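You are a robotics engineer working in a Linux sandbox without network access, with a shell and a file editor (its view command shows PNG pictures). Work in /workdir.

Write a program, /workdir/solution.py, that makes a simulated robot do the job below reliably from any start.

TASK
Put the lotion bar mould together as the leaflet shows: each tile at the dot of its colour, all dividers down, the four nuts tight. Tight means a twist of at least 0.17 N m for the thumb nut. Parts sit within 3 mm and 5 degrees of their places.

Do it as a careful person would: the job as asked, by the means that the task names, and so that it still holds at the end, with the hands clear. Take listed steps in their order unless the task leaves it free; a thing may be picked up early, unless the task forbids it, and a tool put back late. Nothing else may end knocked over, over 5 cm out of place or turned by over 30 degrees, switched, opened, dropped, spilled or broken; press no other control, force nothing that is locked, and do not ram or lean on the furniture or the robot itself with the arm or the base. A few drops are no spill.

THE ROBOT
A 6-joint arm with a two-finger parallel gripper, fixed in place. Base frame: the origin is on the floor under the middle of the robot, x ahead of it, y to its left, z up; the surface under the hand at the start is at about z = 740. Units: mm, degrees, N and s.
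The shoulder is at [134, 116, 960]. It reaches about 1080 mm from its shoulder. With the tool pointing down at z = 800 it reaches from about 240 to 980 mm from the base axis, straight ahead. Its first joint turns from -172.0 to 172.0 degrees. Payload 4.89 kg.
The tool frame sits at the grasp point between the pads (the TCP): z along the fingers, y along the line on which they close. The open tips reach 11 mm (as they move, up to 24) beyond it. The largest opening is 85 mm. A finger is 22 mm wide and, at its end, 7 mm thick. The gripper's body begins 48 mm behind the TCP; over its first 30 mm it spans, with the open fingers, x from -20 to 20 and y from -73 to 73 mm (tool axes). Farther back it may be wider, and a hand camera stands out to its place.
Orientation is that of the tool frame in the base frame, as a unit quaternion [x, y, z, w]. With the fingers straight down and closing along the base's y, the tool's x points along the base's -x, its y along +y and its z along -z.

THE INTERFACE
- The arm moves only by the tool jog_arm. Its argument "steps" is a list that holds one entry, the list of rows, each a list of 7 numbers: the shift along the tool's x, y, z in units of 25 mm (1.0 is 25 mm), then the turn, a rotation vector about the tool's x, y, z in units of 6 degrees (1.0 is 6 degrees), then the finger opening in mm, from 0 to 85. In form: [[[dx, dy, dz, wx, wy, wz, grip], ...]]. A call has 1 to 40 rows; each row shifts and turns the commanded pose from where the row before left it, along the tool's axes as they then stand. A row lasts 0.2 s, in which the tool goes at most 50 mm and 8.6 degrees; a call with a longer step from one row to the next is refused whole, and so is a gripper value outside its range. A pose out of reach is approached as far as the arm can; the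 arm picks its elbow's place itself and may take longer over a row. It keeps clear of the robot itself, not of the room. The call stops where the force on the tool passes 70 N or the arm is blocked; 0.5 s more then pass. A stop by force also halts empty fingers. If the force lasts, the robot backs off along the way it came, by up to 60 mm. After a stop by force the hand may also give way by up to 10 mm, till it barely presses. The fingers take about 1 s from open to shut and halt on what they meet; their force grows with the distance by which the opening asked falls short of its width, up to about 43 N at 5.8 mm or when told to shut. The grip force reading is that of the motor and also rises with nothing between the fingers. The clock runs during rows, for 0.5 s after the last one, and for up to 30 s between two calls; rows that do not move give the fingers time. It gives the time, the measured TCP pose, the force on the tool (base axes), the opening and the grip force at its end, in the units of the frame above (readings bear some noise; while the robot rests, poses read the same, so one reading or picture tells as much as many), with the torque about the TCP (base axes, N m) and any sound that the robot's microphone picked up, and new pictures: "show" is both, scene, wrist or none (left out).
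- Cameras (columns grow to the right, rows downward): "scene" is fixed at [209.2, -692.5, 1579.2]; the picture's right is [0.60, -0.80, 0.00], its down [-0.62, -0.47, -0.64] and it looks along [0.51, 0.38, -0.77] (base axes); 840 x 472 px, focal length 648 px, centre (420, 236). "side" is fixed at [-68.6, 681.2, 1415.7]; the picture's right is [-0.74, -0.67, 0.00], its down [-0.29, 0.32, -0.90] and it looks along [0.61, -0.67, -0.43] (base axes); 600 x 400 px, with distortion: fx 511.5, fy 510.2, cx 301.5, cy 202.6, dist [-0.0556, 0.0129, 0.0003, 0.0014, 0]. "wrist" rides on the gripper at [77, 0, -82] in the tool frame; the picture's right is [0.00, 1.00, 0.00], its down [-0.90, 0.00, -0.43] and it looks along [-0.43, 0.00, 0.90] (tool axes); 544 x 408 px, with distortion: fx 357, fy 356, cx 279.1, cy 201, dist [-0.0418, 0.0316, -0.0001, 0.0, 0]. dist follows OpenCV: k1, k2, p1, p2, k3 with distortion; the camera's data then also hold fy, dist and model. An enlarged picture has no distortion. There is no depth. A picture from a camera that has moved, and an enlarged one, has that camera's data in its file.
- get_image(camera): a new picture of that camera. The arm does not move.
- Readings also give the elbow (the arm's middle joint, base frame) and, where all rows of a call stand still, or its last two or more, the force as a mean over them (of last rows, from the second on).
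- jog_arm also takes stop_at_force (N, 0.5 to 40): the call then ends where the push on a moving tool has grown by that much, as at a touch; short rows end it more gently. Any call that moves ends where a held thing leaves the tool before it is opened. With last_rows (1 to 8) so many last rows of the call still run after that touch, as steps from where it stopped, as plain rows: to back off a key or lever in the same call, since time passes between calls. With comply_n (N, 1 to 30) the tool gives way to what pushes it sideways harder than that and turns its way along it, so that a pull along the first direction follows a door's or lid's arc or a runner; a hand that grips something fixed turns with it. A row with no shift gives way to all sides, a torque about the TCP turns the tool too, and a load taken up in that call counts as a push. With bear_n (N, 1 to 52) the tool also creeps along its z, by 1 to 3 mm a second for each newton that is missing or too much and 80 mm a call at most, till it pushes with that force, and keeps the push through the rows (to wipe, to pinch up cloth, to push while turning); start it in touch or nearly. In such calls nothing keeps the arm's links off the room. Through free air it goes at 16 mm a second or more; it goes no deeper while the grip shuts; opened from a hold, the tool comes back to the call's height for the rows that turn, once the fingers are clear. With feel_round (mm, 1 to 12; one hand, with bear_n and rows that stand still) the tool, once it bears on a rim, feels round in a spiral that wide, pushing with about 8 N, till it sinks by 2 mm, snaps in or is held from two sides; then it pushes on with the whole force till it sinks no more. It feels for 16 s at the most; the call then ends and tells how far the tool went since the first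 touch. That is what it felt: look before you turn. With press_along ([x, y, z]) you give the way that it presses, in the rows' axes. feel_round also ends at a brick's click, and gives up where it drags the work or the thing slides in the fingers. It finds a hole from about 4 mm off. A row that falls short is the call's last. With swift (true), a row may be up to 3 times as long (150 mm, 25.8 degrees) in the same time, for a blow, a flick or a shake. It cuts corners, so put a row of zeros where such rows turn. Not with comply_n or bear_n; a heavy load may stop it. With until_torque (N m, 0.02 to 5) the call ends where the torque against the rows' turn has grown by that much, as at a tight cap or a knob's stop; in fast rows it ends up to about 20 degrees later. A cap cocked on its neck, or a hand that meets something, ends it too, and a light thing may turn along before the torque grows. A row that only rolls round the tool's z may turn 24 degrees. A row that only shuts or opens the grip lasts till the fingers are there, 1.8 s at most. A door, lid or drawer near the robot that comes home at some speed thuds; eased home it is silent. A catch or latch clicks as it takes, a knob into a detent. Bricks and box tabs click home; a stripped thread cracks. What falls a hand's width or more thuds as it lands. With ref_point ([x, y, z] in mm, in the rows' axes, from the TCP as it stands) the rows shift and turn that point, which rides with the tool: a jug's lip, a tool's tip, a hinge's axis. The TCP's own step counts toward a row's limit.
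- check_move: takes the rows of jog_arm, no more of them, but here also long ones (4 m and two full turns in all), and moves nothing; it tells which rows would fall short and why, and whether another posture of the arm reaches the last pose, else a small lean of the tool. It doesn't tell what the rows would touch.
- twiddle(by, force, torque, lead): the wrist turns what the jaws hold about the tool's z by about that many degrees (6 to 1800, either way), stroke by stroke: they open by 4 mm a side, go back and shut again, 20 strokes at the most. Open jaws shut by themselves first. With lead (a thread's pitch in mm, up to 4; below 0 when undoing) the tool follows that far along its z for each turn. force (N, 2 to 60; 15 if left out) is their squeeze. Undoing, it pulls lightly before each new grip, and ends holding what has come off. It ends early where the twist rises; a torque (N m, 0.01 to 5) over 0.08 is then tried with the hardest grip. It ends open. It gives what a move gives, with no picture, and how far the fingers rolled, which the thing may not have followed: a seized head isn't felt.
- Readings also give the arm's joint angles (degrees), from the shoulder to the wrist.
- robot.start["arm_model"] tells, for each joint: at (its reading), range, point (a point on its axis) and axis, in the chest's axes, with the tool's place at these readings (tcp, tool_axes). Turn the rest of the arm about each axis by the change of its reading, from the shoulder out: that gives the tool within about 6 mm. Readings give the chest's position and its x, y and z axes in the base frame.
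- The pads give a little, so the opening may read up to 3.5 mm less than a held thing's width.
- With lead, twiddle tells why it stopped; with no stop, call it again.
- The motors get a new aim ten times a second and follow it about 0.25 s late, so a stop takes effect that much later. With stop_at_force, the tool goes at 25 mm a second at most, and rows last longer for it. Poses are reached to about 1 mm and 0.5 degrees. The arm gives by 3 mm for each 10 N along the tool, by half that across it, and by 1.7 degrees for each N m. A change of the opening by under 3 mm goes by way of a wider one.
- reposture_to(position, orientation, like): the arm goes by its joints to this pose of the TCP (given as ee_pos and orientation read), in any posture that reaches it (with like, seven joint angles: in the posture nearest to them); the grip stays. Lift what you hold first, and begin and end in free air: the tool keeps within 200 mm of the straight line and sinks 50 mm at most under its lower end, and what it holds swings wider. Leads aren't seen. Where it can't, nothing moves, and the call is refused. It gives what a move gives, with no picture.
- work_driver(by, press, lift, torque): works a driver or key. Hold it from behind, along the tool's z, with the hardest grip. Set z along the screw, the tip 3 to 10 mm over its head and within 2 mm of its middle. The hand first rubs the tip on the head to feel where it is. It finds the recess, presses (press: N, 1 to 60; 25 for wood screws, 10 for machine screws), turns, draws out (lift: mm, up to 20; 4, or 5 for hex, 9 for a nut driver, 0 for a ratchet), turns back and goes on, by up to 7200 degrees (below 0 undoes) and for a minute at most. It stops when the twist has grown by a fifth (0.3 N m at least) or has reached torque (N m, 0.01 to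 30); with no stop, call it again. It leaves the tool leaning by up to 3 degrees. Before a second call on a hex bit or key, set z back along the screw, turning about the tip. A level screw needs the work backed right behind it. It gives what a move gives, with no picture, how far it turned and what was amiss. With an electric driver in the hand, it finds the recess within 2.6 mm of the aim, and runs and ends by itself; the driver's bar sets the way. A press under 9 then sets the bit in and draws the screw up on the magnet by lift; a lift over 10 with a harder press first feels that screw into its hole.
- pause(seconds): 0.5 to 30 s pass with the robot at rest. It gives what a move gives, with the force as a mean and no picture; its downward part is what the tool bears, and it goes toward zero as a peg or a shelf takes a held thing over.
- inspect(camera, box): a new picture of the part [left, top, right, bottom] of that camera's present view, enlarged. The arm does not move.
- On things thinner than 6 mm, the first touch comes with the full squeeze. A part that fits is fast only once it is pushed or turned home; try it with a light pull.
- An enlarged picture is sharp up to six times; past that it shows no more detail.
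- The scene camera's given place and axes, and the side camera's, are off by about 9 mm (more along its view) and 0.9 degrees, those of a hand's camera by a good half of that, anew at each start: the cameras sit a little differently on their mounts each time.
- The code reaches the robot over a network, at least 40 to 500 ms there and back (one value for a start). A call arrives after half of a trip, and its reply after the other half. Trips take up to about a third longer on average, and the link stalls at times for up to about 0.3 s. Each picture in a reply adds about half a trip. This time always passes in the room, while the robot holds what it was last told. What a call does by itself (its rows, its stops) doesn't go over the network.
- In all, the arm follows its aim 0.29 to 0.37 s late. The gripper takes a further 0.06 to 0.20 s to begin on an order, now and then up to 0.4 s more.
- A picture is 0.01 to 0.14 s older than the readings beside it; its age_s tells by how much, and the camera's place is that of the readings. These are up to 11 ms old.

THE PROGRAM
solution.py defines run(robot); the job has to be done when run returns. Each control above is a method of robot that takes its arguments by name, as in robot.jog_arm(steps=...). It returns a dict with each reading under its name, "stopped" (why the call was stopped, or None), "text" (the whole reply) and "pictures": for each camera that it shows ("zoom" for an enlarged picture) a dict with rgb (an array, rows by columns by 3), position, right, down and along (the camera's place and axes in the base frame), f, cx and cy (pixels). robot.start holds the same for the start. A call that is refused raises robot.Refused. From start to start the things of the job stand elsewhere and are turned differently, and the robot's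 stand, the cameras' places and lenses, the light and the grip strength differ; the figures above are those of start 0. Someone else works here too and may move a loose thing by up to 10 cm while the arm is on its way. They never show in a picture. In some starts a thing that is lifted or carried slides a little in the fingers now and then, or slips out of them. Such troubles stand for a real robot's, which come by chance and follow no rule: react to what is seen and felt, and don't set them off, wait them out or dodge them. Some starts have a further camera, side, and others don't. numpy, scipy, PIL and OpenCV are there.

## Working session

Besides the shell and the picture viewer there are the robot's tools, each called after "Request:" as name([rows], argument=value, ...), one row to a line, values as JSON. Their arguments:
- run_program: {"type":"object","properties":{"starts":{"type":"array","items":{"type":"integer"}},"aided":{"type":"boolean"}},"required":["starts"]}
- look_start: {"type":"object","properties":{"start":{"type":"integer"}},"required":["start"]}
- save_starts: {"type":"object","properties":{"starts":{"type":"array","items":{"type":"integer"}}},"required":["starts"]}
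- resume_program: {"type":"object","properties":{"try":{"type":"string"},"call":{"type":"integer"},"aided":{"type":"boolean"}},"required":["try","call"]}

Start 0 reads:
time_s: 0.0
ee_pos: [504.8, -125.2, 1085.7]
orientation: [0.0, 1.0, 0.0, 0.0]
wrist_force: [0.0, 0.3, 0.2]
moment: [0.01, -0.01, 0.0]
gripper_width: 85.0
finger_force: 0.1
joint angles: [-32.5, -6.2, 0.0, 104.2, 98.0, 90.0, -32.5]
elbow: [26.3, 32.3, 1383.2]
chest position: [0.1, -0.0, 960.0]
chest axes: [[1.0, 0.0, 0.0], [0.0, 1.0, 0.0], [0.0, 0.0, 1.0]]
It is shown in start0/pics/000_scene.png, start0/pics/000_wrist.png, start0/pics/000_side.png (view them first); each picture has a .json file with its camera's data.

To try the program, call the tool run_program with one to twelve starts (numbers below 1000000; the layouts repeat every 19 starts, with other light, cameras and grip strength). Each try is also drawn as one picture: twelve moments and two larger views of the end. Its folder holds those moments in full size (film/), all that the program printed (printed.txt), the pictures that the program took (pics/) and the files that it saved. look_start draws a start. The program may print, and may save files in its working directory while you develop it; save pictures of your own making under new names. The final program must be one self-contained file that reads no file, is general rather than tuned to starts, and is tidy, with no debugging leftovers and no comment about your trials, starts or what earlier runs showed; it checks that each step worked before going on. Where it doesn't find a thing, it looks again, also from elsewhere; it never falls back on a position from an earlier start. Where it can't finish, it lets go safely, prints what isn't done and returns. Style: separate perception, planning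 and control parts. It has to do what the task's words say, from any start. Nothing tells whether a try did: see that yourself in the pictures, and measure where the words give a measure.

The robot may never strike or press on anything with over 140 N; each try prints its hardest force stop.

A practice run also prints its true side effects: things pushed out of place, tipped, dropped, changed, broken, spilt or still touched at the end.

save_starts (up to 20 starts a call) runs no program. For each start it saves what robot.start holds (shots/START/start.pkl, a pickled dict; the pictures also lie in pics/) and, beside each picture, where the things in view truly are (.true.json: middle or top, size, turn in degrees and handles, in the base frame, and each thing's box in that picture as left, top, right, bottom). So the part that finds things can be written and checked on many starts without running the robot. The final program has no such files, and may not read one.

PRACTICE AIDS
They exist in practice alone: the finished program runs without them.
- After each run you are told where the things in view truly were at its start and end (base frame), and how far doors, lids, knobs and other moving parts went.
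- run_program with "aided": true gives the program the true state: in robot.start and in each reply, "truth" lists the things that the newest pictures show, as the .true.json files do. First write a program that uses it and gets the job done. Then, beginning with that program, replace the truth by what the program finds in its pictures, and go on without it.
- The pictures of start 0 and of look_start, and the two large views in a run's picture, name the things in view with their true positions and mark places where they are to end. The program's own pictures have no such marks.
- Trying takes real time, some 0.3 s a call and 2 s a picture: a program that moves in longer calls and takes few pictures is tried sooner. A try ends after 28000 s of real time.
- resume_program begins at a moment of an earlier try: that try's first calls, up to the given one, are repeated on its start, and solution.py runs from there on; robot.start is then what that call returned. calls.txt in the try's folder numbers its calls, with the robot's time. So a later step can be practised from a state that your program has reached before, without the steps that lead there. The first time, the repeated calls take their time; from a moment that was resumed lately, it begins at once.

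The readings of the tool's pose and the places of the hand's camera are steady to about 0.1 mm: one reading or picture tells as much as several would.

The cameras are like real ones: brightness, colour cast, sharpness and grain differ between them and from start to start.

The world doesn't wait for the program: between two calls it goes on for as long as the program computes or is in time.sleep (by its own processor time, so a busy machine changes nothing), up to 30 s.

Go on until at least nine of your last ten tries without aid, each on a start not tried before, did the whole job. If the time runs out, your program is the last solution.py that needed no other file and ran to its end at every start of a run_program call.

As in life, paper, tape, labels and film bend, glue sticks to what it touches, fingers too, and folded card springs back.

```bash
cd /workdir; ls -laR . | head -50; for f in start0/pics/*.json; do echo $f; cat $f; echo; done; nproc; free -g; python3 -c "import cv2, scipy, numpy; print(cv2.__version__, scipy.__version__, numpy.__version__)"
```

```text
.:
total 16
drwxr-xr-x  4 agent agent 4096 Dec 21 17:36 .
drwxr-xr-x 22 root  root  4096 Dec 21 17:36 ..
drwxr-xr-x  2 agent agent 4096 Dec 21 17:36 pics
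drwxr-xr-x  3 agent agent 4096 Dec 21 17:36 start0

./pics:
total 8
drwxr-xr-x 2 agent agent 4096 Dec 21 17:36 .
drwxr-xr-x 4 agent agent 4096 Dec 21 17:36 ..

./start0:
total 12
drwxr-xr-x 3 agent agent 4096 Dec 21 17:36 .
drwxr-xr-x 4 agent agent 4096 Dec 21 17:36 ..
drwxr-xr-x 2 agent agent 4096 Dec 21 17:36 pics

./start0/pics:
total 1236
drwxr-xr-x 2 agent agent   4096 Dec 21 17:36 .
drwxr-xr-x 3 agent agent   4096 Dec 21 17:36 ..
-rw-r--r-- 1 agent agent    196 Jan  1  1970 000_scene.json
-rw-r--r-- 1 agent agent 624770 Jan  1  1970 000_scene.png
-rw-r--r-- 1 agent agent    272 Jan  1  1970 000_side.json
-rw-r--r-- 1 agent agent 332782 Jan  1  1970 000_side.png
-rw-r--r-- 1 agent agent    270 Jan  1  1970 000_wrist.json
-rw-r--r-- 1 agent agent 281861 Jan  1  1970 000_wrist.png
start0/pics/000_scene.json
{"position": [209.2, -692.5, 1579.2], "right": [0.6027, -0.798, 0.0], "down": [-0.6164, -0.4655, -0.6352], "along": [0.5069, 0.3828, -0.7724], "f": 648.4, "cx": 420.0, "cy": 236.0, "age_s": 0.047}
start0/pics/000_side.json
{"position": [-68.6, 681.2, 1415.7], "right": [-0.7391, -0.6736, 0.0], "down": [-0.2916, 0.32, -0.9014], "along": [0.6072, -0.6663, -0.433], "f": 511.5, "cx": 301.5, "cy": 202.6, "fy": 510.2, "dist": [-0.0556, 0.0129, 0.0003, 0.0014, 0], "model": "radial", "age_s": 0.043}
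start0/pics/000_wrist.json
{"position": [428.5, -124.3, 1167.3], "right": [0.0001, 1.0, 0.0013], "down": [0.9032, -0.0006, 0.4293], "along": [0.4293, 0.0011, -0.9032], "f": 357.0, "cx": 279.1, "cy": 201.0, "fy": 356.0, "dist": [-0.0418, 0.0316, -0.0001, 0.0, 0], "model": "radial", "age_s": 0.017}
2
               total        used        free      shared  buff/cache   available
Mem:               3           0           3           0           0           3
Swap:              0           0           0
4.12.0 1.16.1 2.3.5
```

View /workdir/start0/pics/000_scene.png

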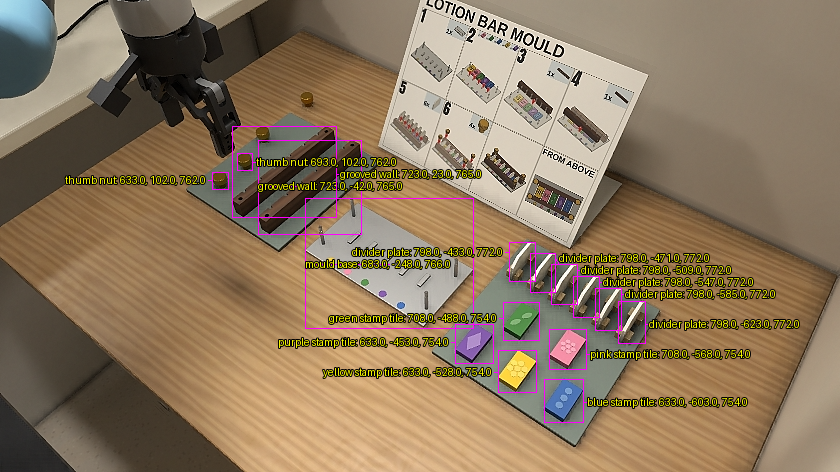

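View /workdir/start0/pics/000_wrist.png

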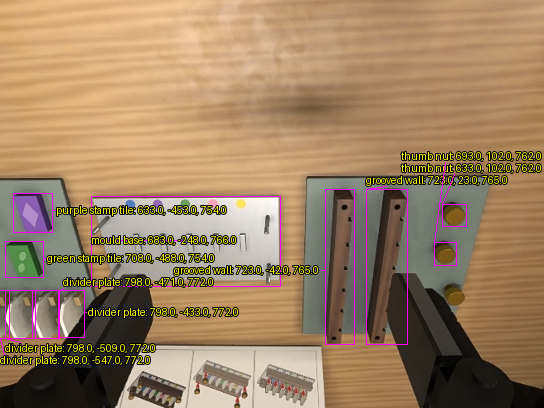

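View /workdir/start0/pics/000_side.png

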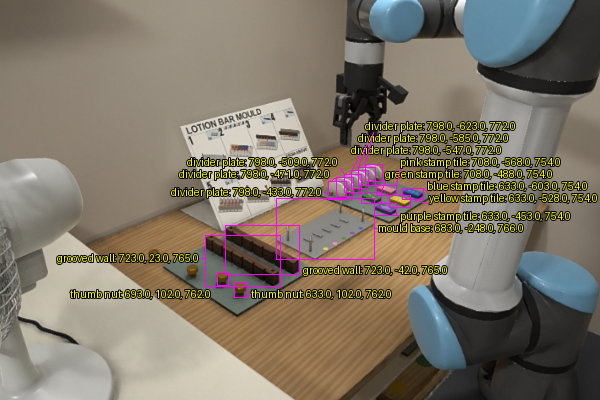

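Request:
save_starts(starts=[0,1,2,3,4,5,6,7,8,9,10,11,12,13,14,15,16,17,18])

```text
shots/0: start.pkl, pics/000_scene.true.json, pics/000_wrist.true.json, pics/000_side.true.json
shots/1: start.pkl, pics/000_scene.true.json, pics/000_wrist.true.json, pics/000_side.true.json
shots/2: start.pkl, pics/000_scene.true.json, pics/000_wrist.true.json, pics/000_side.true.json
shots/3: start.pkl, pics/000_scene.true.json, pics/000_wrist.true.json, pics/000_side.true.json
shots/4: start.pkl, pics/000_scene.true.json, pics/000_wrist.true.json, pics/000_side.true.json
shots/5: start.pkl, pics/000_scene.true.json, pics/000_wrist.true.json, pics/000_side.true.json
shots/6: start.pkl, pics/000_scene.true.json, pics/000_wrist.true.json, pics/000_side.true.json
shots/7: start.pkl, pics/000_scene.true.json, pics/000_wrist.true.json, pics/000_side.true.json
shots/8: start.pkl, pics/000_scene.true.json, pics/000_wrist.true.json, pics/000_side.true.json
shots/9: start.pkl, pics/000_scene.true.json, pics/000_wrist.true.json, pics/000_side.true.json
shots/10: start.pkl, pics/000_scene.true.json, pics/000_wrist.true.json, pics/000_side.true.json
shots/11: start.pkl, pics/000_scene.true.json, pics/000_wrist.true.json, pics/000_side.true.json
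shots/12: start.pkl, pics/000_scene.true.json, pics/000_wrist.true.json, pics/000_side.true.json
shots/13: start.pkl, pics/000_scene.true.json, pics/000_wrist.true.json, pics/000_side.true.json
shots/14: start.pkl, pics/000_scene.true.json, pics/000_wrist.true.json, pics/000_side.true.json
shots/15: start.pkl, pics/000_scene.true.json, pics/000_wrist.true.json, pics/000_side.true.json
shots/16: start.pkl, pics/000_scene.true.json, pics/000_wrist.true.json, pics/000_side.true.json
shots/17: start.pkl, pics/000_scene.true.json, pics/000_wrist.true.json, pics/000_side.true.json
shots/18: start.pkl, pics/000_scene.true.json, pics/000_wrist.true.json, pics/000_side.true.json
```

```bash
cd /workdir; ls -R shots | head -40; cat shots/0/pics/*scene.true.json
```

```text
shots:
0
1
10
11
12
13
14
15
16
17
18
2
3
4
5
6
7
8
9

shots/0:
pics
start.pkl

shots/0/pics:
000_scene.json
000_scene.png
000_scene.true.json
000_side.json
000_side.png
000_side.true.json
000_wrist.json
000_wrist.png
000_wrist.true.json

shots/1:
pics
start.pkl

{"time_s": 0.0, "things": [{"name": "mould base", "centre": [683.0, -248.0, 766.0], "size": [250.0, 136.0, 52.0], "yaw": -90.0, "tilt": 0, "foot_top_z": [740.0, 792.0], "box": [305, 198, 473, 328]}, {"name": "purple stamp tile", "centre": [633.0, -453.0, 754.0], "size": [31.0, 54.0, 11.0], "yaw": -90.0, "tilt": 0, "foot_top_z": [749.0, 760.0], "box": [455, 324, 493, 363]}, {"name": "yellow stamp tile", "centre": [633.0, -528.0, 754.0], "size": [31.0, 54.0, 11.0], "yaw": -90.0, "tilt": 0, "foot_top_z": [749.0, 760.0], "box": [498, 350, 536, 392]}, {"name": "blue stamp tile", "centre": [633.0, -603.0, 754.0], "size": [31.0, 54.0, 11.0], "yaw": -90.0, "tilt": 0, "foot_top_z": [749.0, 760.0], "box": [544, 379, 583, 422]}, {"name": "green stamp tile", "centre":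 [708.0, -488.0, 754.0], "size": [31.0, 54.0, 11.0], "yaw": -90.0, "tilt": 0, "foot_top_z": [749.0, 760.0], "box": [503, 302, 539, 340]}, {"name": "pink stamp tile", "centre": [708.0, -568.0, 754.0], "size": [31.0, 54.0, 11.0], "yaw": -90.0, "tilt": 0, "foot_top_z": [749.0, 760.0], "box": [549, 329, 586, 369]}, {"name": "grooved wall", "centre": [723.0, -42.0, 765.0], "size": [240.0, 20.0, 33.0], "yaw": 0.0, "tilt": 0, "foot_top_z": [749.0, 782.0], "box": [258, 140, 361, 234]}, {"name": "grooved wall", "centre": [723.0, 23.0, 765.0], "size": [240.0, 20.0, 33.0], "yaw": 0.0, "tilt": 0, "foot_top_z": [749.0, 782.0], "box": [232, 126, 336, 217]}, {"name": "divider plate", "centre": [798.0, -433.0, 772.0], "size": [5.0, 65.0, 47.0], "yaw": -90.0, "tilt": 0, "foot_top_z": [749.0, 796.0], "box": [509, 242, 535, 281]}, {"name": "divider plate", "centre": [798.0, -471.0, 772.0], "size": [5.0, 65.0, 47.0], "yaw": -90.0, "tilt": 0, "foot_top_z": [749.0, 796.0], "box": [530, 253, 555, 292]}, {"name": "divider plate", "centre": [798.0, -509.0, 772.0], "size": [5.0, 65.0, 47.0], "yaw": -90.0, "tilt": 0, "foot_top_z": [749.0, 796.0], "box": [551, 264, 577, 304]}, {"name": "divider plate", "centre": [798.0, -547.0, 772.0], "size": [5.0, 65.0, 47.0], "yaw": -90.0, "tilt": 0, "foot_top_z": [749.0, 796.0], "box": [573, 276, 599, 317]}, {"name": "divider plate", "centre": [798.0, -585.0, 772.0], "size": [5.0, 65.0, 47.0], "yaw": -90.0, "tilt": 0, "foot_top_z": [749.0, 796.0], "box": [595, 288, 621, 330]}, {"name": "divider plate", "centre": [798.0, -623.0, 772.0], "size": [5.0, 65.0, 47.0], "yaw": -90.0, "tilt": 0, "foot_top_z": [749.0, 796.0], "box": [618, 301, 645, 343]}, {"name": "thumb nut", "centre": [633.0, 102.0, 762.0], "size": [25.0, 25.0, 26.0], "yaw": 180.0, "tilt": 0, "foot_top_z":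 [749.0, 774.0], "box": [212, 172, 228, 189]}, {"name": "thumb nut", "centre": [693.0, 102.0, 762.0], "size": [25.0, 25.0, 26.0], "yaw": 180.0, "tilt": 0, "foot_top_z": [749.0, 774.0], "box": [237, 153, 252, 170]}]}
```

```bash
cd /workdir; cat > /tmp/a.py <<'E'
import pickle, json, numpy as np, cv2
s=pickle.load(open('shots/0/start.pkl','rb'))
for k,v in s.items():
    if k=='pictures':
        for c,p in v.items(): print(c,{a:(b if a!='rgb' else b.shape) for a,b in p.items()})
    else: print(k,':',v)
for i in range(19):
    s=pickle.load(open(f'shots/{i}/start.pkl','rb'))
    print(i,s['ee_pos'],s['orientation'],list(s['pictures']), s.get('chest position'))
    seen={}
    for c in s['pictures']:
        for t in json.load(open(f'shots/{i}/pics/000_{c}.true.json'))['things']:
            seen[(t['name'],tuple(t['centre']))]=t
    for k,t in sorted(seen.items()): print('    ',t['name'],t['centre'],t['size'],t['yaw'],t['foot_top_z'])
ims=[cv2.imread(f'shots/{i}/pics/000_scene.png') for i in range(19)]
print([im.shape for im in ims])
E
python3 /tmp/a.py | head -150
```

```text
stopped : None
text : time_s: 0.0
ee_pos: [504.8, -125.2, 1085.7]
orientation: [0.0, 1.0, 0.0, 0.0]
wrist_force: [0.0, 0.3, 0.2]
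moment: [0.01, -0.01, 0.0]
gripper_width: 85.0
finger_force: 0.1
joint angles: [-32.5, -6.2, 0.0, 104.2, 98.0, 90.0, -32.5]
elbow: [26.3, 32.3, 1383.2]
chest position: [0.1, -0.0, 960.0]
chest axes: [[1.0, 0.0, 0.0], [0.0, 1.0, 0.0], [0.0, 0.0, 1.0]]
time_s : 0.0
ee_pos : [504.8, -125.2, 1085.7]
orientation : [0.0, 1.0, 0.0, 0.0]
wrist_force : [0.0, 0.3, 0.2]
moment : [0.01, -0.01, 0.0]
gripper_width : 85.0
finger_force : 0.1
joint angles : [-32.5, -6.2, 0.0, 104.2, 98.0, 90.0, -32.5]
elbow : [26.3, 32.3, 1383.2]
chest position : [0.1, -0.0, 960.0]
chest axes : [[1.0, 0.0, 0.0], [0.0, 1.0, 0.0], [0.0, 0.0, 1.0]]
scene {'position': array([ 209.2, -692.5, 1579.2]), 'right': array([ 0.6027, -0.798 ,  0.    ]), 'down': array([-0.6164, -0.4655, -0.6352]), 'along': array([ 0.5069,  0.3828, -0.7724]), 'f': 648.4, 'cx': 420.0, 'cy': 236.0, 'age_s': 0.047, 'rgb': (472, 840, 3)}
wrist {'position': array([ 428.5, -124.3, 1167.3]), 'right': array([1.0e-04, 1.0e+00, 1.3e-03]), 'down': array([ 9.032e-01, -6.000e-04,  4.293e-01]), 'along': array([ 0.4293,  0.0011, -0.9032]), 'f': 357.0, 'cx': 279.1, 'cy': 201.0, 'fy': 356.0, 'dist': array([-0.0418,  0.0316, -0.0001,  0.    ,  0.    ]), 'model': 'radial', 'age_s': 0.017, 'rgb': (408, 544, 3)}
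side {'position': array([ -68.6,  681.2, 1415.7]), 'right': array([-0.7391, -0.6736,  0.    ]), 'down': array([-0.2916,  0.32  , -0.9014]), 'along': array([ 0.6072, -0.6663, -0.433 ]), 'f': 511.5, 'cx': 301.5, 'cy': 202.6, 'fy': 510.2, 'dist': array([-0.0556,  0.0129,  0.0003,  0.0014,  0.    ]), 'model': 'radial', 'age_s': 0.043, 'rgb': (400, 600, 3)}
arm_model : {'at': [-32.54, -6.19, 0.0, 104.23, 98.04, 90.0, -32.54], 'range': [[-170.0, 170.0], [-95.0, 112.0], [0.0, 0.0], [2.0, 164.0], [-66.0, 273.0], [-170.0, 170.0], [-175.0, 175.0]], 'point': [[60.0, 0.0, 0.0], [134.2, 116.3, 0.0], [134.2, 116.3, 0.0], [25.1, 30.6, 422.5], [352.3, -178.2, 367.7], [420.7, -71.2, 367.7], [505.0, -125.0, 267.7]], 'axis': [[0.0, 0.0, 1.0], [0.5379, 0.843, 0.0], [0.0, 0.0, 0.0], [0.5379, 0.843, 0.0], [-0.5379, -0.843, 0.0], [-0.843, 0.5379, -0.0001], [0.0001, 0.0, -1.0]], 'slides': [False, False, False, False, False, False, False], 'tcp': [505.0, -125.0, 125.7], 'tool_axes': [[-1.0, 0.0, -0.0001], [0.0, 1.0, 0.0], [0.0001, 0.0, -1.0]]}
0 [504.8, -125.2, 1085.7] [0.0, 1.0, 0.0, 0.0] ['scene', 'wrist', 'side'] [0.1, -0.0, 960.0]
     blue stamp tile [633.0, -603.0, 754.0] [31.0, 54.0, 11.0] -90.0 [749.0, 760.0]
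     divider plate [798.0, -623.0, 772.0] [5.0, 65.0, 47.0] -90.0 [749.0, 796.0]
     divider plate [798.0, -585.0, 772.0] [5.0, 65.0, 47.0] -90.0 [749.0, 796.0]
     divider plate [798.0, -547.0, 772.0] [5.0, 65.0, 47.0] -90.0 [749.0, 796.0]
     divider plate [798.0, -509.0, 772.0] [5.0, 65.0, 47.0] -90.0 [749.0, 796.0]
     divider plate [798.0, -471.0, 772.0] [5.0, 65.0, 47.0] -90.0 [749.0, 796.0]
     divider plate [798.0, -433.0, 772.0] [5.0, 65.0, 47.0] -90.0 [749.0, 796.0]
     green stamp tile [708.0, -488.0, 754.0] [31.0, 54.0, 11.0] -90.0 [749.0, 760.0]
     grooved wall [723.0, -42.0, 765.0] [240.0, 20.0, 33.0] 0.0 [749.0, 782.0]
     grooved wall [723.0, 23.0, 765.0] [240.0, 20.0, 33.0] 0.0 [749.0, 782.0]
     mould base [683.0, -248.0, 766.0] [250.0, 136.0, 52.0] -90.0 [740.0, 792.0]
     pink stamp tile [708.0, -568.0, 754.0] [31.0, 54.0, 11.0] -90.0 [749.0, 760.0]
     purple stamp tile [633.0, -453.0, 754.0] [31.0, 54.0, 11.0] -90.0 [749.0, 760.0]
     thumb nut [633.0, 102.0, 762.0] [25.0, 25.0, 26.0] 180.0 [749.0, 774.0]
     thumb nut [693.0, 102.0, 762.0] [25.0, 25.0, 26.0] 180.0 [749.0, 774.0]
     yellow stamp tile [633.0, -528.0, 754.0] [31.0, 54.0, 11.0] -90.0 [749.0, 760.0]
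1 [383.5, -446.4, 979.7] [0.0, 1.0, 0.0, 0.0] ['scene', 'wrist', 'side'] [0.0, -0.1, 959.9]
     blue stamp tile [533.0, -653.0, 754.0] [31.0, 54.0, 11.0] -90.0 [749.0, 760.0]
     divider plate [698.0, -673.0, 772.0] [5.0, 65.0, 47.0] -90.0 [749.0, 796.0]
     divider plate [698.0, -635.0, 772.0] [5.0, 65.0, 47.0] -90.0 [749.0, 796.0]
     divider plate [698.0, -597.0, 772.0] [5.0, 65.0, 47.0] -90.0 [749.0, 796.0]
     divider plate [698.0, -559.0, 772.0] [5.0, 65.0, 47.0] -90.0 [749.0, 796.0]
     divider plate [698.0, -521.0, 772.0] [5.0, 65.0, 47.0] -90.0 [749.0, 796.0]
     divider plate [698.0, -483.0, 772.0] [5.0, 65.0, 47.0] -90.0 [749.0, 796.0]
     green stamp tile [608.0, -538.0, 754.0] [31.0, 54.0, 11.0] -90.0 [749.0, 760.0]
     grooved wall [623.0, -92.0, 765.0] [240.0, 20.0, 33.0] 0.0 [749.0, 782.0]
     grooved wall [623.0, -27.0, 765.0] [240.0, 20.0, 33.0] 0.0 [749.0, 782.0]
     mould base [583.0, -298.0, 766.0] [250.0, 136.0, 52.0] -90.0 [740.0, 792.0]
     pink stamp tile [608.0, -618.0, 754.0] [31.0, 54.0, 11.0] -90.0 [749.0, 760.0]
     purple stamp tile [533.0, -503.0, 754.0] [31.0, 54.0, 11.0] -90.0 [749.0, 760.0]
     thumb nut [345.0, -143.0, 753.0] [25.0, 25.0, 26.0] -159.0 [740.0, 765.0]
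     thumb nut [593.0, 52.0, 762.0] [25.0, 25.0, 26.0] 180.0 [749.0, 774.0]
     yellow stamp tile [533.0, -578.0, 754.0] [31.0, 54.0, 11.0] -90.0 [749.0, 760.0]
2 [520.7, 207.2, 981.7] [0.0, 1.0, 0.0, 0.0] ['scene', 'wrist', 'side'] [0.1, -0.2, 960.0]
     blue stamp tile [533.0, -553.0, 754.0] [31.0, 54.0, 11.0] -90.0 [749.0, 760.0]
     divider plate [698.0, -573.0, 772.0] [5.0, 65.0, 47.0] -90.0 [749.0, 796.0]
     divider plate [698.0, -535.0, 772.0] [5.0, 65.0, 47.0] -90.0 [749.0, 796.0]
     divider plate [698.0, -497.0, 772.0] [5.0, 65.0, 47.0] -90.0 [749.0, 796.0]
     divider plate [698.0, -459.0, 772.0] [5.0, 65.0, 47.0] -90.0 [749.0, 796.0]
     divider plate [698.0, -421.0, 772.0] [5.0, 65.0, 47.0] -90.0 [749.0, 796.0]
     divider plate [698.0, -383.0, 772.0] [5.0, 65.0, 47.0] -90.0 [749.0, 796.0]
     green stamp tile [608.0, -438.0, 754.0] [31.0, 54.0, 11.0] -90.0 [749.0, 760.0]
     grooved wall [615.0, 65.0, 765.0] [240.0, 20.0, 33.0] 1.0 [749.0, 782.0]
     grooved wall [616.0, 0.0, 765.0] [240.0, 20.0, 33.0] 1.0 [749.0, 782.0]
     mould base [583.0, -198.0, 766.0] [250.0, 136.0, 52.0] -90.0 [740.0, 792.0]
     pink stamp tile [608.0, -518.0, 754.0] [31.0, 54.0, 11.0] -90.0 [749.0, 760.0]
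     purple stamp tile [533.0, -403.0, 754.0] [31.0, 54.0, 11.0] -90.0 [749.0, 760.0]
     thumb nut [524.0, 142.0, 762.0] [25.0, 25.0, 26.0] -179.0 [749.0, 774.0]
     thumb nut [584.0, 143.0, 762.0] [25.0, 25.0, 26.0] -179.0 [749.0, 774.0]
     yellow stamp tile [533.0, -478.0, 754.0] [31.0, 54.0, 11.0] -90.0 [749.0, 760.0]
3 [559.6, 29.0, 1004.9] [0.0, 1.0, 0.0, 0.0] ['scene', 'wrist', 'side'] [0.0, -0.0, 959.9]
     blue stamp tile [627.0, -571.0, 754.0] [31.0, 54.0, 11.0] -91.0 [749.0, 760.0]
     divider plate [791.0, -593.0, 772.0] [5.0, 65.0, 47.0] -91.0 [749.0, 796.0]
     divider plate [792.0, -555.0, 772.0] [5.0, 65.0, 47.0] -91.0 [749.0, 796.0]
     divider plate [792.0, -517.0, 772.0] [5.0, 65.0, 47.0] -91.0 [749.0, 796.0]
     divider plate [793.0, -479.0, 772.0] [5.0, 65.0, 47.0] -91.0 [749.0, 796.0]
     divider plate [793.0, -441.0, 772.0] [5.0, 65.0, 47.0] -91.0 [749.0, 796.0]
     divider plate [794.0, -403.0, 772.0] [5.0, 65.0, 47.0] -91.0 [749.0, 796.0]
     green stamp tile [703.0, -457.0, 754.0] [31.0, 54.0, 11.0] -91.0 [749.0, 760.0]
     grooved wall [723.0, 78.0, 765.0] [240.0, 20.0, 33.0] 2.0 [749.0, 782.0]
     grooved wall [817.0, -169.0, 756.0] [240.0, 20.0, 33.0] 90.0 [740.0, 773.0]
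     mould base [683.0, -198.0, 766.0] [250.0, 136.0, 52.0] -90.0 [740.0, 792.0]
     pink stamp tile [709.0, -581.0, 754.0] [31.0, 54.0, 11.0] -78.0 [749.0, 760.0]
     purple stamp tile [629.0, -421.0, 754.0] [31.0, 54.0, 11.0] -91.0 [749.0, 760.0]
     thumb nut [631.0, 154.0, 762.0] [25.0, 25.0, 26.0] -178.0 [749.0, 774.0]
     thumb nut [691.0, 156.0, 762.0] [25.0, 25.0, 26.0] -178.0 [749.0, 774.0]
     yellow stamp tile [628.0, -496.0, 754.0] [31.0, 54.0, 11.0] -91.0 [749.0, 760.0]
4 [621.9, 86.8, 1027.2] [0.001, 1.0, 0.0, 0.0] ['scene', 'wrist', 'side'] [-0.2, -0.2, 960.0]
     blue stamp tile [531.0, -654.0, 754.0] [31.0, 54.0, 11.0] -92.0 [749.0, 760.0]
     divider plate [695.0, -679.0, 772.0] [5.0, 65.0, 47.0] -92.0 [749.0, 796.0]
     divider plate [696.0, -641.0, 772.0] [5.0, 65.0, 47.0] -92.0 [749.0, 796.0]
     divider plate [697.0, -603.0, 772.0] [5.0, 65.0, 47.0] -92.0 [749.0, 796.0]
     divider plate [698.0, -565.0, 772.0] [5.0, 65.0, 47.0] -92.0 [749.0, 796.0]
     divider plate [700.0, -527.0, 772.0] [5.0, 65.0, 47.0] -92.0 [749.0, 796.0]
     divider plate [701.0, -489.0, 772.0] [5.0, 65.0, 47.0] -92.0 [749.0, 796.0]
     green stamp tile [609.0, -542.0, 754.0] [31.0, 54.0, 11.0] -92.0 [749.0, 760.0]
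     grooved wall [623.0, -92.0, 765.0] [240.0, 20.0, 33.0] 0.0 [749.0, 782.0]
     grooved wall [623.0, -27.0, 765.0] [240.0, 20.0, 33.0] 0.0 [749.0, 782.0]
     mould base [583.0, -298.0, 766.0] [250.0, 136.0, 52.0] -90.0 [740.0, 792.0]
     pink stamp tile [648.0, -718.0, 751.0] [31.0, 54.0, 11.0] 101.0 [740.0, 761.0]
     purple stamp tile [535.0, -504.0, 754.0] [31.0, 54.0, 11.0] -92.0 [749.0, 760.0]
     thumb nut [436.0, -22.0, 753.0] [25.0, 25.0, 26.0] 94.0 [740.0, 765.0]
     thumb nut [593.0, 52.0, 762.0] [25.0, 25.0, 26.0] 180.0 [749.0, 774.0]
     yellow stamp tile [533.0, -579.0, 754.0] [31.0, 54.0, 11.0] -92.0 [749.0, 760.0]
5 [531.0, -271.9, 1017.9] [0.0, 1.0, 0.0, 0.0] ['scene', 'wrist', 'side'] [0.1, -0.1, 959.9]
     blue stamp tile [537.0, -601.0, 754.0] [31.0, 54.0, 11.0] -83.0 [749.0, 760.0]
     divider plate [678.0, -411.0, 772.0] [5.0, 65.0, 47.0] -83.0 [749.0, 796.0]
     divider plate [683.0, -449.0, 772.0] [5.0, 65.0, 47.0] -83.0 [749.0, 796.0]
     divider plate [688.0, -487.0, 772.0] [5.0, 65.0, 47.0] -83.0 [749.0, 796.0]
     divider plate [693.0, -524.0, 772.0] [5.0, 65.0, 47.0] -83.0 [749.0, 796.0]
     divider plate [698.0, -562.0, 772.0] [5.0, 65.0, 47.0] -83.0 [749.0, 796.0]
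     divider plate [703.0, -600.0, 772.0] [5.0, 65.0, 47.0] -83.0 [749.0, 796.0]
     green stamp tile [596.0, -477.0, 754.0] [31.0, 54.0, 11.0] -83.0 [749.0, 760.0]
     grooved wall [713.0, -185.0, 756.0] [240.0, 20.0, 33.0] 83.0 [740.0, 773.0]
     grooved wall [775.0, 204.0, 750.0] [240.0, 20.0, 33.0] 114.0 [740.0, 760.0]
     mould base [583.0, -198.0, 766.0] [250.0, 136.0, 52.0] -90.0 [740.0, 792.0]
     pink stamp tile [606.0, -557.0, 754.0] [31.0, 54.0, 11.0] -83.0 [749.0, 760.0]
     purple stamp tile [517.0, -452.0, 754.0] [31.0, 54.0, 11.0] -83.0 [749.0, 760.0]
     thumb nut [521.0, 151.0, 762.0] [25.0, 25.0, 26.0] -180.0 [749.0, 774.0]
     thumb nut [581.0, 151.0, 762.0] [25.0, 25.0, 26.0] -180.0 [749.0, 774.0]
     yellow stamp tile [527.0, -527.0, 754.0] [31.0, 54.0, 11.0] -83.0 [749.0, 760.0]
6 [268.3, -534.7, 980.1] [0.0, 1.0, 0.0, 0.0] ['scene', 'wrist', 'side'] [-0.0, 0.1, 960.0]
     blue stamp tile [628.0, -577.0, 754.0] [31.0, 54.0, 11.0] -91.0 [749.0, 760.0]
     divider plate [792.0, -601.0, 772.0] [5.0, 65.0, 47.0] -91.0 [749.0, 796.0]
     divider plate [793.0, -563.0, 772.0] [5.0, 65.0, 47.0] -91.0 [749.0, 796.0]
     divider plate [794.0, -525.0, 772.0] [5.0, 65.0, 47.0] -91.0 [749.0, 796.0]
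     divider plate [795.0, -487.0, 772.0] [5.0, 65.0, 47.0] -91.0 [749.0, 796.0]
     divider plate [796.0, -449.0, 772.0] [5.0, 65.0, 47.0] -91.0 [749.0, 796.0]
     divider plate [797.0, -411.0, 772.0] [5.0, 65.0, 47.0] -91.0 [749.0, 796.0]
     green stamp tile [706.0, -464.0, 754.0] [31.0, 54.0, 11.0] -91.0 [749.0, 760.0]
     grooved wall [723.0, 73.0, 765.0] [240.0, 20.0, 33.0] 0.0 [749.0, 782.0]
     grooved wall [811.0, -127.0, 762.0] [240.0, 20.0, 33.0] -86.0 [740.0, 783.0]
     mould base [683.0, -198.0, 766.0] [250.0, 136.0, 52.0] -90.0 [740.0, 792.0]
     pink stamp tile [704.0, -544.0, 754.0] [31.0, 54.0, 11.0] -91.0 [749.0, 760.0]
     purple stamp tile [632.0, -427.0, 754.0] [31.0, 54.0, 11.0] -91.0 [749.0, 760.0]
     thumb nut [633.0, 152.0, 762.0] [25.0, 25.0, 26.0] -180.0 [749.0, 774.0]
     thumb nut [693.0, 152.0, 762.0] [25.0, 25.0, 26.0] -180.0 [749.0, 774.0]
     yellow stamp tile [630.0, -502.0, 754.0] [31.0, 54.0, 11.0] -91.0 [749.0, 760.0]
7 [397.9, -192.2, 1075.8] [0.001, 1.0, -0.001, -0.001] ['scene', 'wrist', 'side'] [-0.0, 0.2, 960.1]
     blue stamp tile [525.0, -574.0, 754.0] [31.0, 54.0, 11.0] -89.0 [749.0, 760.0]
     divider plate [688.0, -440.0, 772.0] [5.0, 65.0, 47.0] -89.0 [749.0, 796.0]
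     divider plate [688.0, -402.0, 772.0] [5.0, 65.0, 47.0] -89.0 [749.0, 796.0]Traceback (most recent call last):
  File "/tmp/a.py", line 14, in <module>
    for k,t in sorted(seen.items()): print('    ',t['name'],t['centre'],t['size'],t['yaw'],t['foot_top_z'])
                                     ~~~~~^^^^^^^^^^^^^^^^^^^^^^^^^^^^^^^^^^^^^^^^^^^^^^^^^^^^^^^^^^^^^^^^^
BrokenPipeError: [Errno 32] Broken pipe
```

```bash
cd /workdir; cat > /tmp/a.py <<'E'
import pickle, json, numpy as np, cv2
for i in range(19):
    s=pickle.load(open(f'shots/{i}/start.pkl','rb'))
    print(i,s['ee_pos'],list(s['pictures']),[ (p['rgb'].shape[:2],round(p['f'])) for p in s['pictures'].values()], s['pictures']['scene']['position'])
    if i<7: continue
    seen={}
    for c in s['pictures']:
        for t in json.load(open(f'shots/{i}/pics/000_{c}.true.json'))['things']:
            seen[(t['name'],tuple(t['centre']))]=t
    print('   ', '; '.join(f"{t['name'].split()[0][:3]} {int(t['centre'][0])},{int(t['centre'][1])},{int(t['centre'][2])} y{int(t['yaw'])}"+(f" T{t['tilt']}" if t['tilt'] else '') for k,t in sorted(seen.items())))
ims=[cv2.resize(cv2.imread(f'shots/{i}/pics/000_scene.png'),(660,371),interpolation=cv2.INTER_AREA) for i in range(19)]
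ims.append(ims[0]*0);ims.append(ims[0]*0)
for i in range(19): cv2.putText(ims[i],str(i),(10,30),0,1,(0,0,255),2)
cv2.imwrite('/tmp/m1.png',np.vstack([np.hstack(ims[k:k+3]) for k in range(1,10,3)]))
cv2.imwrite('/tmp/m2.png',np.vstack([np.hstack(ims[k:k+3]) for k in range(10,19,3)]))
E
python3 /tmp/a.py
```

```text
0 [504.8, -125.2, 1085.7] ['scene', 'wrist', 'side'] [((472, 840), 648), ((408, 544), 357), ((400, 600), 512)] [ 209.2 -692.5 1579.2]
1 [383.5, -446.4, 979.7] ['scene', 'wrist', 'side'] [((472, 840), 491), ((408, 544), 357), ((400, 600), 512)] [ 340.5  232.1 1588. ]
2 [520.7, 207.2, 981.7] ['scene', 'wrist', 'side'] [((472, 840), 434), ((408, 544), 357), ((400, 600), 512)] [ 636.5  398.4 1567.2]
3 [559.6, 29.0, 1004.9] ['scene', 'wrist', 'side'] [((472, 840), 635), ((408, 544), 357), ((400, 600), 501)] [ 290.5 -640.5 1651.3]
4 [621.9, 86.8, 1027.2] ['scene', 'wrist', 'side'] [((472, 840), 548), ((408, 544), 357), ((400, 600), 506)] [ 297.5  504.6 1411.3]
5 [531.0, -271.9, 1017.9] ['scene', 'wrist', 'side'] [((472, 840), 590), ((408, 544), 357), ((400, 600), 512)] [ 272.6  646.1 1432.1]
6 [268.3, -534.7, 980.1] ['scene', 'wrist', 'side'] [((472, 840), 498), ((408, 544), 357), ((400, 600), 512)] [ 399.1  605.2 1496.3]
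7 [397.9, -192.2, 1075.8] ['scene', 'wrist', 'side'] [((472, 840), 462), ((408, 544), 357), ((400, 600), 512)] [ 319.6  365.  1631.9]
    blu 525,-574,754 y-89; div 688,-440,772 y-89; div 688,-402,772 y-89; div 689,-516,772 y-89; div 689,-478,772 y-89; div 690,-592,772 y-89; div 690,-554,772 y-89; gre 599,-458,754 y-89; gro 623,8,765 y0; gro 623,73,765 y0; mou 583,-198,766 y-90; pin 603,-608,754 y-125; pur 523,-424,754 y-89; thu 533,152,762 y180; thu 593,152,762 y180; yel 524,-499,754 y-89
8 [564.9, -9.2, 1070.2] ['scene', 'wrist', 'side'] [((472, 840), 586), ((408, 544), 357), ((400, 600), 465)] [ 240.1 -521.7 1574.3]
    blu 524,-453,754 y-91; div 689,-475,772 y-91; div 689,-437,772 y-91; div 690,-399,772 y-91; div 690,-361,772 y-91; div 691,-323,772 y-91; div 692,-285,772 y-91; gre 601,-339,754 y-91; gro 620,98,765 y3; gro 757,170,765 y176 T4; mou 583,-98,766 y-90; pin 604,-446,754 y-65; pur 526,-303,754 y-91; thu 417,177,753 y125; thu 583,240,762 y-177; yel 525,-378,754 y-91
9 [588.6, -35.5, 1007.8] ['scene', 'wrist', 'side'] [((472, 840), 589), ((408, 544), 357), ((400, 600), 460)] [ 256.4 -623.1 1623.8]
    blu 516,-539,754 y-95; div 679,-572,772 y-95; div 682,-534,772 y-95; div 685,-496,772 y-95; div 688,-458,772 y-95; div 691,-420,772 y-95; div 694,-383,772 y-95; gre 600,-430,754 y-95; gro 623,8,765 y0; gro 623,73,765 y0; mou 583,-198,766 y-90; pin 589,-575,754 y-164; pur 528,-389,754 y-95; thu 533,152,762 y180; thu 593,152,762 y180; yel 522,-464,754 y-95
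10 [596.8, -33.2, 1057.8] ['scene', 'wrist', 'side'] [((472, 840), 629), ((408, 544), 357), ((400, 600), 506)] [ 172.7 -641.9 1624.3]
    blu 531,-571,754 y-85; div 680,-387,772 y-85; div 684,-425,772 y-85; div 687,-463,772 y-85; div 690,-501,772 y-85; div 694,-538,772 y-85; div 697,-576,772 y-85; gre 595,-450,754 y-85; gro 623,8,765 y0; gro 623,73,765 y0; mou 583,-198,766 y-90; pin 607,-594,754 y-153; pur 518,-421,754 y-85; thu 380,6,753 y78; thu 593,152,762 y-180; yel 524,-496,754 y-85
11 [279.8, -531.7, 1038.3] ['scene', 'wrist', 'side'] [((472, 840), 511), ((408, 544), 357), ((400, 600), 512)] [ 359.7  514.8 1452.6]
    blu 540,-567,754 y-89; div 703,-432,772 y-89; div 703,-394,772 y-89; div 704,-508,772 y-89; div 704,-470,772 y-89; div 705,-584,772 y-89; div 705,-546,772 y-89; gre 613,-451,754 y-89; gro 617,12,765 y-3; gro 620,77,765 y-3; mou 583,-198,766 y-90; pin 614,-531,754 y-89; pur 538,-417,754 y-89; thu 534,160,762 y177; thu 594,157,762 y177; yel 539,-492,754 y-89
12 [541.3, -156.3, 1053.7] ['scene', 'wrist', 'side'] [((472, 840), 648), ((408, 544), 357), ((400, 600), 512)] [ 254.8  568.  1470.7]
    blu 528,-567,754 y-92; div 692,-593,772 y-92; div 694,-555,772 y-92; div 695,-517,772 y-92; div 696,-479,772 y-92; div 698,-441,772 y-92; div 699,-403,772 y-92; gre 607,-455,754 y-92; gro 623,73,765 y0; gro 838,158,756 y-100; mou 583,-198,766 y-90; pin 604,-534,754 y-92; pur 533,-417,754 y-92; thu 533,152,762 y180; thu 593,152,762 y180; yel 531,-492,754 y-92
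13 [413.9, -242.8, 1026.3] ['scene', 'wrist', 'side'] [((472, 840), 611), ((408, 544), 357), ((400, 600), 511)] [ 164.3  438.2 1615.4]
    blu 533,-553,754 y-90; div 698,-573,772 y-90; div 698,-535,772 y-90; div 698,-497,772 y-90; div 698,-459,772 y-90; div 698,-421,772 y-90; div 698,-383,772 y-90; gre 608,-438,754 y-90; gro 621,71,765 y1; gro 814,226,756 y104; mou 583,-198,766 y-90; pin 608,-518,754 y-90; pur 446,-476,745 y169; thu 530,150,762 y-179; thu 590,150,762 y-179; yel 533,-478,754 y-90
14 [291.7, -417.8, 1007.1] ['scene', 'wrist', 'side'] [((472, 840), 616), ((408, 544), 357), ((400, 600), 512)] [ 338.2  501.  1644.3]
    blu 623,-615,754 y-95; div 786,-650,772 y-95; div 789,-612,772 y-95; div 792,-574,772 y-95; div 796,-536,772 y-95; div 799,-498,772 y-95; div 803,-460,772 y-95; gre 708,-507,754 y-95; gro 723,-41,765 y0; gro 967,163,756 y-123; mou 683,-248,766 y-90; pin 698,-655,754 y82; pur 637,-465,754 y-95; thu 633,103,762 y-180; thu 693,103,762 y-180; yel 630,-540,754 y-95
15 [587.8, -101.8, 1064.4] ['scene', 'wrist', 'side'] [((472, 840), 632), ((408, 544), 357), ((400, 600), 512)] [ 203.4  382.8 1489.9]
    blu 586,-565,754 y-88; div 747,-390,772 y-88; div 748,-428,772 y-88; div 749,-466,772 y-88; div 750,-504,772 y-88; div 751,-542,772 y-88; div 752,-580,772 y-88; gre 658,-448,754 y-88; gro 674,-7,765 y0; gro 852,54,763 y-5 T3; mou 633,-198,766 y-90; pin 680,-579,754 y169; pur 582,-415,754 y-88; thu 584,137,762 y-180; thu 644,137,762 y-180; yel 584,-490,754 y-88
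16 [481.9, -207.7, 1065.9] ['scene', 'wrist', 'side'] [((472, 840), 545), ((408, 544), 357), ((400, 600), 512)] [ 395.8  634.  1369.2]
    blu 638,-513,754 y-87; div 793,-334,772 y-87; div 795,-372,772 y-87; div 797,-410,772 y-87; div 800,-448,772 y-87; div 802,-486,772 y-87; div 804,-524,772 y-87; gre 706,-394,754 y-87; gro 720,59,765 y4; gro 890,138,763 y-12 T3; mou 683,-148,766 y-90; pin 711,-474,754 y-87; pur 630,-363,754 y-87; thu 620,196,762 y-176; thu 680,200,762 y-176; yel 472,-365,745 y18
17 [350.0, -510.7, 1074.3] ['scene', 'wrist', 'side'] [((472, 840), 566), ((408, 544), 357), ((400, 600), 512)] [ 164.2  410.6 1416.7]
    blu 567,-547,754 y-94; div 730,-578,772 y-94; div 733,-540,772 y-94; div 735,-502,772 y-94; div 738,-464,772 y-94; div 740,-426,772 y-94; div 742,-388,772 y-94; gre 649,-437,754 y-94; gro 661,71,765 y-5; gro 767,-122,762 y87 T3; mou 633,-198,766 y-90; pin 644,-560,754 y-33; pur 577,-398,754 y-94; thu 577,157,762 y175; thu 637,152,762 y175; yel 572,-472,754 y-94
18 [560.3, -14.6, 1030.5] ['scene', 'wrist', 'side'] [((472, 840), 648), ((408, 544), 357), ((400, 600), 484)] [ 122.  -647.3 1599. ]
    blu 533,-553,754 y-90; div 698,-573,772 y-90; div 698,-535,772 y-90; div 698,-497,772 y-90; div 698,-459,772 y-90; div 698,-421,772 y-90; div 698,-383,772 y-90; gre 608,-438,754 y-90; gro 615,65,765 y4; gro 620,0,765 y4; mou 583,-198,766 y-90; pin 610,-611,752 y-24 T12; pur 533,-403,754 y-90; thu 520,137,762 y-176; thu 579,142,762 y-176; yel 533,-478,754 y-90
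```

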